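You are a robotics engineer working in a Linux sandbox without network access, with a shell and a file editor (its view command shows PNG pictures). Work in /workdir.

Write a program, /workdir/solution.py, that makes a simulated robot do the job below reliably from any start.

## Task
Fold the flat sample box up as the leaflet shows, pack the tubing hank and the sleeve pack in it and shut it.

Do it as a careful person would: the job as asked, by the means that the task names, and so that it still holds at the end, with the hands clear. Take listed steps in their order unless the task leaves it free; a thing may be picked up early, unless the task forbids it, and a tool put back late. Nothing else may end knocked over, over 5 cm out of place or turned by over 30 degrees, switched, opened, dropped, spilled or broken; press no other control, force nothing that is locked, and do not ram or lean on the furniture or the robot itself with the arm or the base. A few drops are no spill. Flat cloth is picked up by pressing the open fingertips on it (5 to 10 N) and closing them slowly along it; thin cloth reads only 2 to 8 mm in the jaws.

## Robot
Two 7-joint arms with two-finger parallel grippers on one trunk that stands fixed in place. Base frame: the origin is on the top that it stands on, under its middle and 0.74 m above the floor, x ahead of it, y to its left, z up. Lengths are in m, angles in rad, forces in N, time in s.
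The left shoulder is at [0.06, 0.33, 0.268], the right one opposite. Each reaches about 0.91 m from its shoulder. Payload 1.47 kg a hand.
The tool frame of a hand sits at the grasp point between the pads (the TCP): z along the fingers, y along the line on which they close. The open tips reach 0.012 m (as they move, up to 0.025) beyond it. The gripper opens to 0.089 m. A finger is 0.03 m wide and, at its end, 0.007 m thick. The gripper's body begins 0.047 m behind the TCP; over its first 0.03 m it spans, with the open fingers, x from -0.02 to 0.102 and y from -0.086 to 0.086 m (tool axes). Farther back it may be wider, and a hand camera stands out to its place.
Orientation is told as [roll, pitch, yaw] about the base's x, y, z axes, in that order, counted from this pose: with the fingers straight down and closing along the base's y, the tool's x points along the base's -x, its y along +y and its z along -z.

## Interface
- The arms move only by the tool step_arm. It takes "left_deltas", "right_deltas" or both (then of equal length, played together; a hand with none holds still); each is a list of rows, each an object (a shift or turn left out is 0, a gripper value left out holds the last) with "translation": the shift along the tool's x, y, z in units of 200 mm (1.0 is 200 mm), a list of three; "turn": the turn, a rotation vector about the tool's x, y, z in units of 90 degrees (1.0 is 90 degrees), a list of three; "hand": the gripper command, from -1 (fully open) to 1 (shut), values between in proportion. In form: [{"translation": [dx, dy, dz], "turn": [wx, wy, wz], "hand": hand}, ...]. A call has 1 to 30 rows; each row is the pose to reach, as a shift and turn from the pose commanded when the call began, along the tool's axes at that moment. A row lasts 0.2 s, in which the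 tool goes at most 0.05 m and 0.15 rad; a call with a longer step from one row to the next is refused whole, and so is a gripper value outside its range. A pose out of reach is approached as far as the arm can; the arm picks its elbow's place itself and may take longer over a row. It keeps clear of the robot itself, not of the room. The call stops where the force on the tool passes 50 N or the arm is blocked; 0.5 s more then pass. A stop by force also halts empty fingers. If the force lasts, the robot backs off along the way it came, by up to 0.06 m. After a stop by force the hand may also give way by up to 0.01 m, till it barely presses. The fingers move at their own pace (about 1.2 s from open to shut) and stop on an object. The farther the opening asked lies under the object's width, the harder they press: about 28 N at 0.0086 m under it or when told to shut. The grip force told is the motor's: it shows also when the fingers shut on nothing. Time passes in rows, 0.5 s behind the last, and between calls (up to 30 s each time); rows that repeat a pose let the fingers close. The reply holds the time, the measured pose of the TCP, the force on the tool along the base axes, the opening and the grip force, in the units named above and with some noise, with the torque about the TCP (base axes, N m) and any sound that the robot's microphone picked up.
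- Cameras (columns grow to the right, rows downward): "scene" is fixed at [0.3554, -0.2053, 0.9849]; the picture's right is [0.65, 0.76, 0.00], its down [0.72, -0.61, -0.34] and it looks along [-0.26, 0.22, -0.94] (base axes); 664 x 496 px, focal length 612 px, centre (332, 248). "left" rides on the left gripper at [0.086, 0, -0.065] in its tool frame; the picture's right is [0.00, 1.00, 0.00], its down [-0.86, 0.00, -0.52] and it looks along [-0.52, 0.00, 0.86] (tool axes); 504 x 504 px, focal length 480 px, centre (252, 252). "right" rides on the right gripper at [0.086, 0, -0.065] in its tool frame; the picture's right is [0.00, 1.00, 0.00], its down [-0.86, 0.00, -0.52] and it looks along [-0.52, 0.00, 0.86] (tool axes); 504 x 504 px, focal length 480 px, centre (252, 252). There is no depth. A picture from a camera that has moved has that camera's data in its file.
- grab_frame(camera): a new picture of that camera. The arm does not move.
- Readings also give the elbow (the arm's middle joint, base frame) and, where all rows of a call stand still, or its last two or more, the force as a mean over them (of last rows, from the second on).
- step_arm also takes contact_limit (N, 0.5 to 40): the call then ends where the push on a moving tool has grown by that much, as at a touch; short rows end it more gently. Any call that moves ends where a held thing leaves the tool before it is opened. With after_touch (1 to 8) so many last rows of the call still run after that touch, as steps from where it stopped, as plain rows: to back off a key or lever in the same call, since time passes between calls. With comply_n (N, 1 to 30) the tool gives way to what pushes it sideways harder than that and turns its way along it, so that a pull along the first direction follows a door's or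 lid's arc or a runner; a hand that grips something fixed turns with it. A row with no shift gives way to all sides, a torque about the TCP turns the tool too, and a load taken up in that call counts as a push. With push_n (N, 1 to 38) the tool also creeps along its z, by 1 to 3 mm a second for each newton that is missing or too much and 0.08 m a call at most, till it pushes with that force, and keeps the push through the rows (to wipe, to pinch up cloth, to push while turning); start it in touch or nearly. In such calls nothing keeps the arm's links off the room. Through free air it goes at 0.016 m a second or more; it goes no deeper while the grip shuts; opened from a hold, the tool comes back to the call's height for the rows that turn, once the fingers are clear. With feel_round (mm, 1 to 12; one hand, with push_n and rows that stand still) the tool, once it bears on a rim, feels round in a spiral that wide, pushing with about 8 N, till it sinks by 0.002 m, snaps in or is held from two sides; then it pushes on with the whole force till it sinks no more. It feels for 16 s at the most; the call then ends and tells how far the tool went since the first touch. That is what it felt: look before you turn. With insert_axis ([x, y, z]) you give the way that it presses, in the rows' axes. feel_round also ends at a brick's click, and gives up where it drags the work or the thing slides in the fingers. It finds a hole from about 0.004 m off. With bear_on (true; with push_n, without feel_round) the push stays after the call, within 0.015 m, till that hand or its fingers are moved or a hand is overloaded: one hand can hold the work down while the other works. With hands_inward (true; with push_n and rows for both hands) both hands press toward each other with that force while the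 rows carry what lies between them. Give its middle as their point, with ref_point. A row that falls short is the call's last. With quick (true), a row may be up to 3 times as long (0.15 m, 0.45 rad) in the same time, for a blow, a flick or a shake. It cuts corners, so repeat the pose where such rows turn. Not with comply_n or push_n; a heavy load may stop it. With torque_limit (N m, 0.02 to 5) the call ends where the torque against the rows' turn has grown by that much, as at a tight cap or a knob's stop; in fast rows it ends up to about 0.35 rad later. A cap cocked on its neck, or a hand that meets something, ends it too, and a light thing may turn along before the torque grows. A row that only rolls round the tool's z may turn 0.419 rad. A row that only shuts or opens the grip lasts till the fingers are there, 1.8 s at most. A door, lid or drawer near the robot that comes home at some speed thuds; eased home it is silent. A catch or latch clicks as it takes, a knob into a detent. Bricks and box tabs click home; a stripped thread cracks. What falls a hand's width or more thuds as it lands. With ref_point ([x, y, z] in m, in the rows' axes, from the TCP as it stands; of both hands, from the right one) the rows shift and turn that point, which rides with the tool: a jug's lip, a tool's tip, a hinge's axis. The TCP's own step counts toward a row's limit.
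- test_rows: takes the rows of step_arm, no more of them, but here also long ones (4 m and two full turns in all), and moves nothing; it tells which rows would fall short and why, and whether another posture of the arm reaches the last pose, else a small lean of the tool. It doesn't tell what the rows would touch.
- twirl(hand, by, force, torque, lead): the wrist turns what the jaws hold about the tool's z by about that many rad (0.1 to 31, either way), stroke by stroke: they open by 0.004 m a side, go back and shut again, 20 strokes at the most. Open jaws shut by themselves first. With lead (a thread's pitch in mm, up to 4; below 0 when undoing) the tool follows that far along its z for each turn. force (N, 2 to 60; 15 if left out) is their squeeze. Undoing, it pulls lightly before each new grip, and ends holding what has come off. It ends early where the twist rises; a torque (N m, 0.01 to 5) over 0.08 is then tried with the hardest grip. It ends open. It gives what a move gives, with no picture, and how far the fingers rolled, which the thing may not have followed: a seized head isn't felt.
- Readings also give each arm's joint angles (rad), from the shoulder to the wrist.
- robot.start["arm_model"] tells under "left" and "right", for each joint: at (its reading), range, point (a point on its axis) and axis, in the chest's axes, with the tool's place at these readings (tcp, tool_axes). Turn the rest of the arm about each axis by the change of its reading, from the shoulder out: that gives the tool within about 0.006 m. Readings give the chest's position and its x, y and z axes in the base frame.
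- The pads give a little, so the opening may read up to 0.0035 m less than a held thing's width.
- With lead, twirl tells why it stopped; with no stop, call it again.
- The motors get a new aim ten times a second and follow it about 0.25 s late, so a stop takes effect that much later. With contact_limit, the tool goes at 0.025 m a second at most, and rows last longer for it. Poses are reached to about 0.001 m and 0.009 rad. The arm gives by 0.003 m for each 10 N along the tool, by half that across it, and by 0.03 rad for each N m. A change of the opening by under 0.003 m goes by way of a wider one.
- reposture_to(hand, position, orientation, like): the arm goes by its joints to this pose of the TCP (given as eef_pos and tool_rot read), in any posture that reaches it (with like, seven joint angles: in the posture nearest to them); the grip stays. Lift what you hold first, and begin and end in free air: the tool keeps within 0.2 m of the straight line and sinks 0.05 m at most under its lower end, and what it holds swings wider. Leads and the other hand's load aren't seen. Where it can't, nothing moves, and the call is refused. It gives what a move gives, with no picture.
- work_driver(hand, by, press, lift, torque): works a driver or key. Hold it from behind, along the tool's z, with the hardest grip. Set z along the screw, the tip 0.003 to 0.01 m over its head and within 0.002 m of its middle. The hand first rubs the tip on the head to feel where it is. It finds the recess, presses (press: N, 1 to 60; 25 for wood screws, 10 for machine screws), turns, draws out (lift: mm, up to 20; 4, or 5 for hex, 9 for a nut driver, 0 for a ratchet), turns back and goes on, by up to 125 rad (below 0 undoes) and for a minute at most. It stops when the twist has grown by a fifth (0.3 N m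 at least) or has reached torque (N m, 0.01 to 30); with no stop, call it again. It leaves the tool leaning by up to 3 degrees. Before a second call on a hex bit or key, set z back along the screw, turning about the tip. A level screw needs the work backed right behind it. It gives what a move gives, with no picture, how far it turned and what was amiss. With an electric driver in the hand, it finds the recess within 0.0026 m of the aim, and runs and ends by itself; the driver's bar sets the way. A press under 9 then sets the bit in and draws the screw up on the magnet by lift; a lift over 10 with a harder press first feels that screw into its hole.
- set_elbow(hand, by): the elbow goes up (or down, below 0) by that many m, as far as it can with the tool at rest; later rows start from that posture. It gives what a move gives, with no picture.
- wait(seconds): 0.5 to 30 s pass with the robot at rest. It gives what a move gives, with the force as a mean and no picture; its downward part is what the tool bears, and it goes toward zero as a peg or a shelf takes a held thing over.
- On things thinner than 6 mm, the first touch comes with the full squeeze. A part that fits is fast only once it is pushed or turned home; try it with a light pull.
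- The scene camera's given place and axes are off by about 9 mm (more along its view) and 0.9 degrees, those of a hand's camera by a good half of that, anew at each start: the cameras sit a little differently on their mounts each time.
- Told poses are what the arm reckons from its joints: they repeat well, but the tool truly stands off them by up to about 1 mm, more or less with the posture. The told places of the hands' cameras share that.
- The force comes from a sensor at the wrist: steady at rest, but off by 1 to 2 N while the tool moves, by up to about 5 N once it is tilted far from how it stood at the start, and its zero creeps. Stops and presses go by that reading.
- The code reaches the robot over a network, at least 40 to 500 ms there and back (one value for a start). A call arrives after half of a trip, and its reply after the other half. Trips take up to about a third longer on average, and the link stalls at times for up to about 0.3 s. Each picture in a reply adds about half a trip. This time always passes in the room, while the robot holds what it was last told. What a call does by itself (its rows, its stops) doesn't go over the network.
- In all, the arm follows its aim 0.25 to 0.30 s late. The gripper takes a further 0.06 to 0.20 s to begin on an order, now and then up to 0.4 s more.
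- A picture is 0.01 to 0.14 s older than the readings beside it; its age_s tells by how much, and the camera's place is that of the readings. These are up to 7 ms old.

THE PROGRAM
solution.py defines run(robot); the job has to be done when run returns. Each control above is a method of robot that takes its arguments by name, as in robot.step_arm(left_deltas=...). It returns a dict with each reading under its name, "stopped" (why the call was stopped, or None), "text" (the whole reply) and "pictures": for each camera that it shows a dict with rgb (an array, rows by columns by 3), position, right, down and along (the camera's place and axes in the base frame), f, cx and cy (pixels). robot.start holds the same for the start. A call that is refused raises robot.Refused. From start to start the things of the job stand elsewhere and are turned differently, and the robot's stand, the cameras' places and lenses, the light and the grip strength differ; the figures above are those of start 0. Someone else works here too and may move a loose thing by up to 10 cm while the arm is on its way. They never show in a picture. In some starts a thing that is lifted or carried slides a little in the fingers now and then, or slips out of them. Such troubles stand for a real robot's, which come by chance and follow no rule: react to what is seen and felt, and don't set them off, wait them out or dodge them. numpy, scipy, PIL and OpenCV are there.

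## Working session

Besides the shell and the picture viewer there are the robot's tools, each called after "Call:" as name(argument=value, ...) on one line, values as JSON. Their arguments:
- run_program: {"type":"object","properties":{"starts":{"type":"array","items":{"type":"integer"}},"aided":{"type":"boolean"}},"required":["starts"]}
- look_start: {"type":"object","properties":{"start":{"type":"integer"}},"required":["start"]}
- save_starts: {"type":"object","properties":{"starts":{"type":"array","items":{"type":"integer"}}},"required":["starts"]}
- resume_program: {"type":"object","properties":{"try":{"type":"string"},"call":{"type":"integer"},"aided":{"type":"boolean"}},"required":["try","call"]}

Start 0 reads:
time: 0.0
left_eef_pos: [0.3895, 0.0476, 0.3332]
left_tool_rot: [0.0, -0.001, 0.002]
left_force: [0.0, 0.0, 0.0]
left_wrist_torque: [0.0, 0.0, 0.0]
left_finger_gap: 0.0887
left_grip_force: 0.0
left_joint angles: [0.564, -0.155, 0.133, 1.906, 0.019, 1.389, -2.449]
left_elbow: [0.061, 0.3211, 0.5658]
right_eef_pos: [0.3942, -0.2433, 0.3417]
right_tool_rot: [0.0, -0.004, -0.002]
right_force: [0.0, 0.0, 0.0]
right_wrist_torque: [0.0, 0.0, 0.0]
right_finger_gap: 0.0887
right_grip_force: 0.1
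right_joint angles: [1.326, -0.698, -0.738, 2.122, -0.45, 1.573, -2.424]
right_elbow: [0.0559, -0.4921, 0.517]
chest position: [-0.0001, -0.0001, 0.2679]
chest axes: [[1.0, -0.0002, 0.0], [0.0002, 1.0, 0.0], [0.0, 0.0, 1.0]]
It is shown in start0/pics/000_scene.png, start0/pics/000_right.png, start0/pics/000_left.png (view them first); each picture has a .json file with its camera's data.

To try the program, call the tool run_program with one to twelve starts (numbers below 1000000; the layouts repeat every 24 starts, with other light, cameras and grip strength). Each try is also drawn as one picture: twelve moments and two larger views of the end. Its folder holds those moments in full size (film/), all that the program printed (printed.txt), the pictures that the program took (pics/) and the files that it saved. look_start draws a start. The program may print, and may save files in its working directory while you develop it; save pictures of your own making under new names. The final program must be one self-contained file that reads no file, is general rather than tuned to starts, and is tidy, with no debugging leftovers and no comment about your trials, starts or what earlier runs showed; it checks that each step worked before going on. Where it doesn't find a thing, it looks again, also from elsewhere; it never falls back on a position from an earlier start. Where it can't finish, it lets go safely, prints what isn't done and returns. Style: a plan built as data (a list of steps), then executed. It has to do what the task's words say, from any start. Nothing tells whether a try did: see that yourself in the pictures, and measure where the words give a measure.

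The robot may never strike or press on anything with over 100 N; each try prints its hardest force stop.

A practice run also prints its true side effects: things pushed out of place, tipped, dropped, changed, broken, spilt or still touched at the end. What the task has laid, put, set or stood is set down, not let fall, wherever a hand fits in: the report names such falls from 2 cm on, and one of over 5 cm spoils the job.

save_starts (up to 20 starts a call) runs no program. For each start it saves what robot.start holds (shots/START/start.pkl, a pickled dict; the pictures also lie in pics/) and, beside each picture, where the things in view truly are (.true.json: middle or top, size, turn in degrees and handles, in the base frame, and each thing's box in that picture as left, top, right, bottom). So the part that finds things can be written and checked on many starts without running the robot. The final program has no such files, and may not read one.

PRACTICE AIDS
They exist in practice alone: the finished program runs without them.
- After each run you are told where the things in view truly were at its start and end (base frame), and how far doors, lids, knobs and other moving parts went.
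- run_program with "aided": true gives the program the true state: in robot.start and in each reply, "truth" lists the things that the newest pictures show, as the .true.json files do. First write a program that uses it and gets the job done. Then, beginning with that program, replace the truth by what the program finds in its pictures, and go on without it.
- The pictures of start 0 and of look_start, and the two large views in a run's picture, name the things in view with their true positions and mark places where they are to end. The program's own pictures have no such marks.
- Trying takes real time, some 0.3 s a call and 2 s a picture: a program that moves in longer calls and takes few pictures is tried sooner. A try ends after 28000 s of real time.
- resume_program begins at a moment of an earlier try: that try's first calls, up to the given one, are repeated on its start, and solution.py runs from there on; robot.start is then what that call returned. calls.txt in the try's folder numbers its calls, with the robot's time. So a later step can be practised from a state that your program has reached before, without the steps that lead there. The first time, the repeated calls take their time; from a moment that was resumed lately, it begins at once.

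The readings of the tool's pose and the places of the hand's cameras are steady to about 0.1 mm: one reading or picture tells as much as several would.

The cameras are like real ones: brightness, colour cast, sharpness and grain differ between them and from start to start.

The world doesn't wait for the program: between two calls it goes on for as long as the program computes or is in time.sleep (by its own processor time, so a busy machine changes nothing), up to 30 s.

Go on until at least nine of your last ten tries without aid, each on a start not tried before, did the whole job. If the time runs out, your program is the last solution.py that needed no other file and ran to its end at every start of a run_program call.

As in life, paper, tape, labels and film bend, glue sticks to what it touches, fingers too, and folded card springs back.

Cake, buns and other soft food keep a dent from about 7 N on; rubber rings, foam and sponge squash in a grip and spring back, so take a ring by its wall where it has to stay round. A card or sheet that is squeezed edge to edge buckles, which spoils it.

```bash
cd /workdir; ls -laR . | head -50; cat start0/pics/*.json; nproc; free -g; python3 --version
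```

```text
.:
total 16
drwxr-xr-x  4 agent agent 4096 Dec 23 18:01 .
drwxr-xr-x 22 root  root  4096 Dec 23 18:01 ..
drwxr-xr-x  2 agent agent 4096 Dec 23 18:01 pics
drwxr-xr-x  3 agent agent 4096 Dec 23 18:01 start0

./pics:
total 8
drwxr-xr-x 2 agent agent 4096 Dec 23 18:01 .
drwxr-xr-x 4 agent agent 4096 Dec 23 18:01 ..

./start0:
total 12
drwxr-xr-x 3 agent agent 4096 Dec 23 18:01 .
drwxr-xr-x 4 agent agent 4096 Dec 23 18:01 ..
drwxr-xr-x 2 agent agent 4096 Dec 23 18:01 pics

./start0/pics:
total 1000
drwxr-xr-x 2 agent agent   4096 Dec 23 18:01 .
drwxr-xr-x 3 agent agent   4096 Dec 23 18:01 ..
-rw-r--r-- 1 agent agent    193 Jan  1  1970 000_left.json
-rw-r--r-- 1 agent agent 272276 Jan  1  1970 000_left.png
-rw-r--r-- 1 agent agent    197 Jan  1  1970 000_right.json
-rw-r--r-- 1 agent agent 246333 Jan  1  1970 000_right.png
-rw-r--r-- 1 agent agent    197 Jan  1  1970 000_scene.json
-rw-r--r-- 1 agent agent 475509 Jan  1  1970 000_scene.png
{"position": [0.3034, 0.0478, 0.3968], "right": [-0.0014, 1.0, 0.0004], "down": [0.8553, 0.0011, 0.518], "along": [0.518, 0.0011, -0.8553], "f": 480.0, "cx": 252.0, "cy": 252.0, "age_s": 0.027}{"position": [0.3074, -0.2428, 0.4055], "right": [0.0016, 1.0, -0.0007], "down": [0.8545, -0.001, 0.5194], "along": [0.5194, -0.0015, -0.8545], "f": 480.0, "cx": 252.0, "cy": 252.0, "age_s": 0.046}{"position": [0.3554, -0.2053, 0.9849], "right": [0.6462, 0.7631, 0.0], "down": [0.719, -0.6089, -0.3351], "along": [-0.2558, 0.2166, -0.9422], "f": 611.6, "cx": 332.0, "cy": 248.0, "age_s": 0.046}2
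               total        used        free      shared  buff/cache   available
Mem:               3           0           3           0           0           3
Swap:              0           0           0
Python 3.13.15
```

View /workdir/start0/pics/000_scene.png

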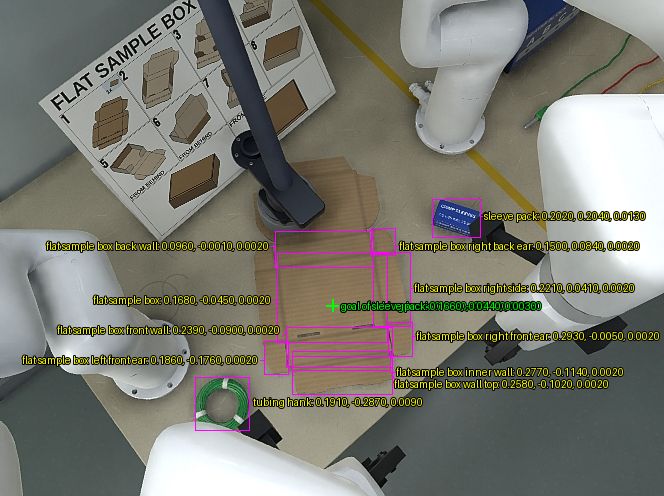

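View /workdir/start0/pics/000_left.png

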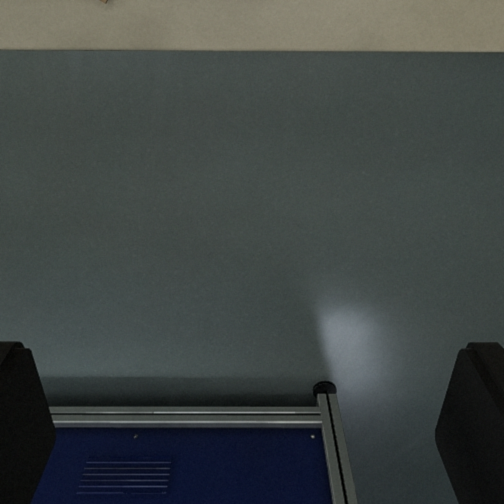

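View /workdir/start0/pics/000_right.png

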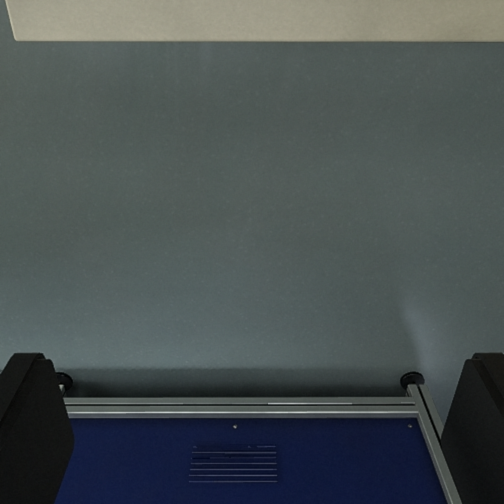

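Call:
save_starts(starts=[0,1,2,3,4,5,6,7,8,9,10,11])

```text
shots/0: start.pkl, pics/000_scene.true.json, pics/000_right.true.json, pics/000_left.true.json
shots/1: start.pkl, pics/000_scene.true.json, pics/000_right.true.json, pics/000_left.true.json
shots/2: start.pkl, pics/000_scene.true.json, pics/000_right.true.json, pics/000_left.true.json
shots/3: start.pkl, pics/000_scene.true.json, pics/000_right.true.json, pics/000_left.true.json
shots/4: start.pkl, pics/000_scene.true.json, pics/000_right.true.json, pics/000_left.true.json
shots/5: start.pkl, pics/000_scene.true.json, pics/000_right.true.json, pics/000_left.true.json
shots/6: start.pkl, pics/000_scene.true.json, pics/000_right.true.json, pics/000_left.true.json
shots/7: start.pkl, pics/000_scene.true.json, pics/000_right.true.json, pics/000_left.true.json
shots/8: start.pkl, pics/000_scene.true.json, pics/000_right.true.json, pics/000_left.true.json
shots/9: start.pkl, pics/000_scene.true.json, pics/000_right.true.json, pics/000_left.true.json
shots/10: start.pkl, pics/000_scene.true.json, pics/000_right.true.json, pics/000_left.true.json
shots/11: start.pkl, pics/000_scene.true.json, pics/000_right.true.json, pics/000_left.true.json
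```

```bash
cd /workdir; ls -R shots/0; cat shots/0/pics/000_scene.true.json; echo; python3 -c "
import pickle,pprint
d=pickle.load(open('shots/0/start.pkl','rb'))
for k,v in d.items():
    if k=='pictures': 
        for c,p in v.items(): print(c,{a:b for a,b in p.items() if a!='rgb'})
    else: print(k,v)
"; pip list 2>/dev/null
```

```text
shots/0:
pics
start.pkl

shots/0/pics:
000_left.json
000_left.png
000_left.true.json
000_right.json
000_right.png
000_right.true.json
000_scene.json
000_scene.png
000_scene.true.json
{"time_s": 0.0, "things": [{"name": "flat sample box", "centre": [0.168, -0.045, 0.002], "size": [0.163, 0.128, 0.003], "yaw": 58.0, "tilt": 0, "foot_top_z": [0.0, 0.003], "box": [277, 253, 387, 342]}, {"name": "tubing hank", "centre": [0.191, -0.287, 0.009], "size": [0.084, 0.084, 0.017], "yaw": -128.0, "tilt": 0, "foot_top_z": [0.0, 0.017], "box": [195, 377, 249, 430]}, {"name": "flat sample box inside", "top": [0.166, -0.044, 0.003], "size": [0.136, 0.091], "yaw": 58.0}, {"name": "sleeve pack", "centre": [0.202, 0.204, 0.013], "size": [0.07, 0.04, 0.025], "yaw": 30.0, "tilt": 0, "foot_top_z": [0.0, 0.025], "box": [432, 199, 480, 237]}, {"name": "flat sample box right front ear", "centre": [0.293, -0.005, 0.002], "handles": [[0.306, -0.018, 0.002]], "moves": "turns", "axis": [-0.53, -0.85, 0.0], "pivot": [0.273, 0.009, 0.002], "now": -0.0, "shut_open": [90.0, 0.0], "box": [388, 322, 412, 356]}, {"name": "flat sample box right side", "centre": [0.221, 0.041, 0.002], "moves": "turns", "axis": [0.85, -0.53, 0.0], "pivot": [0.211, 0.024, 0.002], "now": 0.0, "shut_open": [90.0, 0.0], "box": [373, 252, 410, 326]}, {"name": "flat sample box inner wall", "centre": [0.277, -0.114, 0.002], "handles": [[0.287, -0.119, 0.002]], "moves": "turns", "axis": [-0.53,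 -0.85, 0.0], "pivot": [0.261, -0.103, 0.002], "now": 0.0, "shut_open": [90.0, 0.0], "box": [292, 356, 392, 394]}, {"name": "flat sample box wall top", "centre": [0.258, -0.102, 0.002], "moves": "turns", "axis": [-0.53, -0.85, 0.0], "pivot": [0.255, -0.1, 0.002], "now": -0.0, "shut_open": [90.0, 0.0], "box": [292, 351, 390, 370]}, {"name": "flat sample box front wall", "centre": [0.239, -0.09, 0.002], "moves": "turns", "axis": [-0.53, -0.85, 0.0], "pivot": [0.222, -0.079, 0.002], "now": -0.0, "shut_open": [90.0, 0.0], "box": [286, 327, 392, 367]}, {"name": "flat sample box left front ear", "centre": [0.186, -0.176, 0.002], "handles": [[0.206, -0.179, 0.002]], "moves": "turns", "axis": [-0.53, -0.85, 0.0], "pivot": [0.165, -0.164, 0.002], "now": -0.0, "shut_open": [90.0, 0.0], "box": [264, 341, 288, 374]}, {"name": "flat sample box right back ear", "centre": [0.15, 0.084, 0.002], "handles": [[0.134, 0.089, 0.002]], "moves": "turns", "axis": [0.53, 0.85, 0.0], "pivot": [0.17, 0.073, 0.002], "now": 0.0, "shut_open": [90.0, 0.0], "box": [371, 228, 395, 255]}, {"name": "flat sample box back wall", "centre": [0.096, -0.001, 0.002], "moves": "turns", "axis": [0.53, 0.85, 0.0], "pivot": [0.113, -0.012, 0.002], "now": -0.0, "shut_open": [90.0, 0.0], "box": [275, 231, 373, 267]}]}
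stopped None
text time: 0.0
left_eef_pos: [0.3895, 0.0476, 0.3332]
left_tool_rot: [0.0, -0.001, 0.002]
left_force: [0.0, 0.0, 0.0]
left_wrist_torque: [0.0, 0.0, 0.0]
left_finger_gap: 0.0887
left_grip_force: 0.0
left_joint angles: [0.564, -0.155, 0.133, 1.906, 0.019, 1.389, -2.449]
left_elbow: [0.061, 0.3211, 0.5658]
right_eef_pos: [0.3942, -0.2433, 0.3417]
right_tool_rot: [0.0, -0.004, -0.002]
right_force: [0.0, 0.0, 0.0]
right_wrist_torque: [0.0, 0.0, 0.0]
right_finger_gap: 0.0887
right_grip_force: 0.1
right_joint angles: [1.326, -0.698, -0.738, 2.122, -0.45, 1.573, -2.424]
right_elbow: [0.0559, -0.4921, 0.517]
chest position: [-0.0001, -0.0001, 0.2679]
chest axes: [[1.0, -0.0002, 0.0], [0.0002, 1.0, 0.0], [0.0, 0.0, 1.0]]
time 0.0
left_eef_pos [0.3895, 0.0476, 0.3332]
left_tool_rot [0.0, -0.001, 0.002]
left_force [0.0, 0.0, 0.0]
left_wrist_torque [0.0, 0.0, 0.0]
left_finger_gap 0.0887
left_grip_force 0.0
left_joint angles [0.564, -0.155, 0.133, 1.906, 0.019, 1.389, -2.449]
left_elbow [0.061, 0.3211, 0.5658]
right_eef_pos [0.3942, -0.2433, 0.3417]
right_tool_rot [0.0, -0.004, -0.002]
right_force [0.0, 0.0, 0.0]
right_wrist_torque [0.0, 0.0, 0.0]
right_finger_gap 0.0887
right_grip_force 0.1
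right_joint angles [1.326, -0.698, -0.738, 2.122, -0.45, 1.573, -2.424]
right_elbow [0.0559, -0.4921, 0.517]
chest position [-0.0001, -0.0001, 0.2679]
chest axes [[1.0, -0.0002, 0.0], [0.0002, 1.0, 0.0], [0.0, 0.0, 1.0]]
scene {'position': array([ 0.3554, -0.2053,  0.9849]), 'right': array([0.6462, 0.7631, 0.    ]), 'down': array([ 0.719 , -0.6089, -0.3351]), 'along': array([-0.2558,  0.2166, -0.9422]), 'f': 611.6, 'cx': 332.0, 'cy': 248.0, 'age_s': 0.046}
right {'position': array([ 0.3074, -0.2428,  0.4055]), 'right': array([ 1.6e-03,  1.0e+00, -7.0e-04]), 'down': array([ 0.8545, -0.001 ,  0.5194]), 'along': array([ 0.5194, -0.0015, -0.8545]), 'f': 480.0, 'cx': 252.0, 'cy': 252.0, 'age_s': 0.046}
left {'position': array([0.3034, 0.0478, 0.3968]), 'right': array([-1.4e-03,  1.0e+00,  4.0e-04]), 'down': array([0.8553, 0.0011, 0.518 ]), 'along': array([ 0.518 ,  0.0011, -0.8553]), 'f': 480.0, 'cx': 252.0, 'cy': 252.0, 'age_s': 0.027}
arm_model {'left': {'at': [0.56444, -0.15533, 0.13247, 1.90625, 0.0199, 1.38893, -2.4487], 'range': [[-3.05433, 3.05433], [-2.02458, 2.05949], [-3.05433, 3.05433], [-0.05236, 3.15905], [-3.05433, 3.05433], [-1.65806, 3.10669], [-3.05433, 3.05433]], 'point': [[0.06, 0.33, 0.0], [0.06, 0.33, 0.0], [0.0217, 0.3543, 0.2895], [0.0614, 0.3209, 0.2976], [0.3306, 0.0959, 0.312], [0.3306, 0.0959, 0.312], [0.3893, 0.0475, 0.215]], 'axis': [[0.0, 0.0, -1.0], [0.5349, 0.8449, 0.0], [0.1308, -0.0828, -0.988], [0.6405, 0.7677, 0.0205], [-0.7576, 0.6273, 0.1804], [0.6379, 0.7701, 0.0009], [-0.0009, -0.0004, 1.0]], 'slides': [False, False, False, False, False, False, False], 'tcp': [0.3894, 0.0475, 0.0652], 'tool_axes': [[-1.0, -0.0011, -0.0009], [-0.0011, 1.0, 0.0004], [0.0009, 0.0004, -1.0]]}, 'right': {'at': [1.32662, -0.69778, -0.7388, 2.12267, -0.4496, 1.57202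, -2.42374], 'range': [[-3.05433, 3.05433], [-2.02458, 2.05949], [-3.05433, 3.05433], [-0.05236, 3.15905], [-3.05433, 3.05433], [-1.65806, 3.10669], [-3.05433, 3.05433]], 'point': [[0.06, -0.33, 0.0], [0.06, -0.33, 0.0], [0.0145, -0.5127, 0.2245], [0.056, -0.4924, 0.2495], [0.3362, -0.293, 0.3203], [0.3362, -0.293, 0.3203], [0.3938, -0.2432, 0.2235]], 'axis': [[0.0, 0.0, 1.0], [-0.9703, 0.2417, 0.0], [-0.1553, -0.6235, 0.7662], [-0.5927, 0.6794, 0.4327], [0.7545, 0.6563, 0.0028], [-0.6563, 0.7545, -0.0022], [0.0027, -0.0006, -1.0]], 'slides': [False, False, False, False, False, False, False], 'tcp': [0.3943, -0.2433, 0.0737], 'tool_axes': [[-1.0, 0.0018, -0.0027], [0.0018, 1.0, -0.0006], [0.0027, -0.0006, -1.0]]}}
```

Call:
save_starts(starts=[12,13,14,15,16,17,18,19,20,21,22,23])

```text
shots/12: start.pkl, pics/000_scene.true.json, pics/000_right.true.json, pics/000_left.true.json
shots/13: start.pkl, pics/000_scene.true.json, pics/000_right.true.json, pics/000_left.true.json
shots/14: start.pkl, pics/000_scene.true.json, pics/000_right.true.json, pics/000_left.true.json
shots/15: start.pkl, pics/000_scene.true.json, pics/000_right.true.json, pics/000_left.true.json
shots/16: start.pkl, pics/000_scene.true.json, pics/000_right.true.json, pics/000_left.true.json
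shots/17: start.pkl, pics/000_scene.true.json, pics/000_right.true.json, pics/000_left.true.json
shots/18: start.pkl, pics/000_scene.true.json, pics/000_right.true.json, pics/000_left.true.json
shots/19: start.pkl, pics/000_scene.true.json, pics/000_right.true.json, pics/000_left.true.json
shots/20: start.pkl, pics/000_scene.true.json, pics/000_right.true.json, pics/000_left.true.json
shots/21: start.pkl, pics/000_scene.true.json, pics/000_right.true.json, pics/000_left.true.json
shots/22: start.pkl, pics/000_scene.true.json, pics/000_right.true.json, pics/000_left.true.json
shots/23: start.pkl, pics/000_scene.true.json, pics/000_right.true.json, pics/000_left.true.json
```

```bash
cd /workdir; python3 -c "
import json
from PIL import Image
for s in range(24):
    t=json.load(open(f'shots/{s}/pics/000_scene.true.json'))['things']
    c=json.load(open(f'shots/{s}/pics/000_scene.json'))
    print(s,c['position'],[(x['name'][:6],x.get('centre'),x.get('size'),x.get('yaw')) for x in t if x['name'] in('flat sample box','tubing hank','sleeve pack')], len(t))
for k in range(2):
    W=Image.new('RGB',(664*3,496*4))
    for i in range(12):
        W.paste(Image.open(f'shots/{k*12+i}/pics/000_scene.png'),((i%3)*664,(i//3)*496))
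    W.save(f'pics/m{k}.png')
im=Image.open('shots/0/pics/000_scene.png'); im.crop((30,0,350,250)).resize((1280,1000),Image.LANCZOS).save('pics/leaf0.png')
im.crop((220,140,450,410)).resize((920,1080),Image.LANCZOS).save('pics/box0.png')
"
```

```text
0 [0.3554, -0.2053, 0.9849] [('flat s', [0.168, -0.045, 0.002], [0.163, 0.128, 0.003], 58.0), ('tubing', [0.191, -0.287, 0.009], [0.084, 0.084, 0.017], -128.0), ('sleeve', [0.202, 0.204, 0.013], [0.07, 0.04, 0.025], 30.0)] 12
1 [0.4005, 0.0398, 1.0205] [('flat s', [0.186, -0.116, 0.002], [0.163, 0.128, 0.003], 96.0), ('tubing', [0.215, -0.3, 0.009], [0.084, 0.084, 0.017], -102.0), ('sleeve', [0.295, 0.16, 0.013], [0.07, 0.04, 0.025], -26.0)] 11
2 [0.4757, 0.0621, 1.3838] [('flat s', [0.204, -0.06, 0.002], [0.163, 0.128, 0.003], 64.0), ('tubing', [0.226, -0.322, 0.009], [0.084, 0.084, 0.017], 129.0), ('sleeve', [0.001, 0.148, 0.013], [0.07, 0.04, 0.025], 129.0)] 10
3 [0.377, -0.039, 1.0423] [('flat s', [0.197, -0.048, 0.002], [0.163, 0.128, 0.003], 94.0), ('tubing', [0.203, -0.279, 0.009], [0.084, 0.084, 0.017], -18.0), ('sleeve', [0.032, 0.187, 0.013], [0.07, 0.04, 0.025], 43.0)] 14
4 [0.2898, -0.0367, 0.9935] [('flat s', [0.165, -0.039, 0.002], [0.163, 0.128, 0.003], 110.0), ('tubing', [0.261, -0.258, 0.009], [0.084, 0.084, 0.017], 168.0), ('sleeve', [0.207, 0.204, 0.013], [0.07, 0.04, 0.025], -92.0)] 12
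5 [0.5045, -0.3303, 1.054] [('flat s', [0.159, -0.019, 0.002], [0.163, 0.128, 0.003], 99.0), ('tubing', [0.196, -0.301, 0.009], [0.084, 0.084, 0.017], -92.0), ('sleeve', [0.106, 0.161, 0.013], [0.07, 0.04, 0.025], 65.0)] 9
6 [0.3116, -0.0176, 1.0481] [('flat s', [0.165, -0.048, 0.002], [0.163, 0.128, 0.003], 106.0), ('tubing', [0.252, -0.227, 0.009], [0.084, 0.084, 0.017], 100.0), ('sleeve', [0.113, 0.159, 0.013], [0.07, 0.04, 0.025], -71.0)] 10
7 [0.4705, -0.0891, 0.9546] [('flat s', [0.161, -0.041, 0.002], [0.163, 0.128, 0.003], 82.0), ('tubing', [0.185, -0.273, 0.009], [0.084, 0.084, 0.017], -148.0), ('sleeve', [0.218, 0.22, 0.013], [0.07, 0.04, 0.025], 33.0)] 11
8 [0.3629, 0.06, 1.0577] [('flat s', [0.216, -0.059, 0.002], [0.163, 0.128, 0.003], 74.0), ('tubing', [0.186, -0.371, 0.009], [0.084, 0.084, 0.017], 162.0), ('sleeve', [0.223, 0.15, 0.013], [0.07, 0.04, 0.025], -159.0)] 13
9 [0.3833, -0.0416, 0.9781] [('flat s', [0.197, -0.016, 0.002], [0.163, 0.128, 0.003], 103.0), ('tubing', [0.152, -0.256, 0.009], [0.084, 0.084, 0.017], 91.0), ('sleeve', [0.151, 0.253, 0.013], [0.07, 0.04, 0.025], -135.0)] 15
10 [0.4119, -0.2003, 1.0504] [('flat s', [0.175, -0.083, 0.002], [0.163, 0.128, 0.003], 82.0), ('tubing', [0.257, -0.316, 0.009], [0.084, 0.084, 0.017], 44.0), ('sleeve', [0.023, 0.104, 0.013], [0.07, 0.04, 0.025], -99.0)] 14
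11 [0.4998, 0.0892, 1.3081] [('flat s', [0.189, -0.04, 0.002], [0.163, 0.128, 0.003], 76.0), ('tubing', [0.216, -0.278, 0.009], [0.084, 0.084, 0.017], 152.0), ('sleeve', [0.108, 0.175, 0.013], [0.07, 0.04, 0.025], 106.0)] 14
12 [0.6188, 0.3893, 0.6026] [('flat s', [0.132, -0.105, 0.002], [0.163, 0.128, 0.003], 96.0), ('tubing', [0.223, -0.302, 0.009], [0.084, 0.084, 0.017], 38.0), ('sleeve', [0.119, 0.106, 0.013], [0.07, 0.04, 0.025], 82.0)] 11
13 [0.368, -0.0174, 1.0261] [('flat s', [0.25, -0.114, 0.002], [0.163, 0.128, 0.003], 101.0), ('tubing', [0.22, -0.376, 0.009], [0.084, 0.084, 0.017], -145.0), ('sleeve', [0.188, 0.091, 0.013], [0.07, 0.04, 0.025], -36.0)] 13
14 [0.5167, -0.1282, 1.0158] [('flat s', [0.179, -0.103, 0.002], [0.163, 0.128, 0.003], 92.0), ('tubing', [0.257, -0.326, 0.009], [0.084, 0.084, 0.017], 61.0), ('sleeve', [0.141, 0.218, 0.013], [0.07, 0.04, 0.025], -170.0)] 10
15 [0.6988, 0.4875, 0.5257] [('flat s', [0.168, -0.083, 0.002], [0.163, 0.128, 0.003], 84.0), ('tubing', [0.203, -0.314, 0.009], [0.084, 0.084, 0.017], -82.0), ('sleeve', [0.09, 0.188, 0.013], [0.07, 0.04, 0.025], -140.0)] 14
16 [0.3675, 0.028, 0.9975] [('flat s', [0.22, -0.092, 0.002], [0.163, 0.128, 0.003], 75.0), ('tubing', [0.225, -0.339, 0.009], [0.084, 0.084, 0.017], 159.0), ('sleeve', [0.143, 0.097, 0.013], [0.07, 0.04, 0.025], 112.0)] 16
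17 [-0.0567, -0.0892, 1.0868] [('flat s', [0.126, 0.09, 0.002], [0.163, 0.128, 0.003], -87.0), ('tubing', [0.228, 0.33, 0.009], [0.084, 0.084, 0.017], -44.0), ('sleeve', [0.039, -0.151, 0.013], [0.07, 0.04, 0.025], 166.0)] 14
18 [-0.0819, 0.0201, 1.0291] [('flat s', [0.15, 0.052, 0.002], [0.163, 0.128, 0.003], -95.0), ('tubing', [0.245, 0.287, 0.009], [0.084, 0.084, 0.017], 144.0), ('sleeve', [0.313, -0.115, 0.013], [0.07, 0.04, 0.025], -118.0)] 13
19 [0.3307, -0.0647, 1.0691] [('flat s', [0.158, -0.088, 0.002], [0.163, 0.128, 0.003], 74.0), ('tubing', [0.196, -0.346, 0.009], [0.084, 0.084, 0.017], 57.0), ('sleeve', [0.162, 0.245, 0.013], [0.07, 0.04, 0.025], -126.0)] 10
20 [0.5002, -0.1439, 1.0044] [('flat s', [0.262, -0.065, 0.002], [0.163, 0.128, 0.003], 73.0), ('tubing', [0.229, -0.285, 0.009], [0.084, 0.084, 0.017], 44.0), ('sleeve', [0.313, 0.204, 0.013], [0.07, 0.04, 0.025], 161.0)] 16
21 [0.3686, -0.0309, 0.9952] [('flat s', [0.256, -0.103, 0.002], [0.163, 0.128, 0.003], 107.0), ('tubing', [0.223, -0.319, 0.009], [0.084, 0.084, 0.017], 74.0), ('sleeve', [0.254, 0.094, 0.013], [0.07, 0.04, 0.025], -131.0)] 13
22 [0.5032, -0.0985, 1.024] [('flat s', [0.197, -0.075, 0.002], [0.163, 0.128, 0.003], 112.0), ('tubing', [0.193, -0.325, 0.009], [0.084, 0.084, 0.017], 28.0), ('sleeve', [0.093, 0.141, 0.013], [0.07, 0.04, 0.025], -77.0)] 14
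23 [0.3229, 0.0664, 0.9762] [('flat s', [0.197, -0.023, 0.002], [0.163, 0.128, 0.003], 109.0), ('tubing', [0.205, -0.285, 0.009], [0.084, 0.084, 0.017], -137.0), ('sleeve', [0.238, 0.175, 0.013], [0.07, 0.04, 0.025], 49.0)] 12
```

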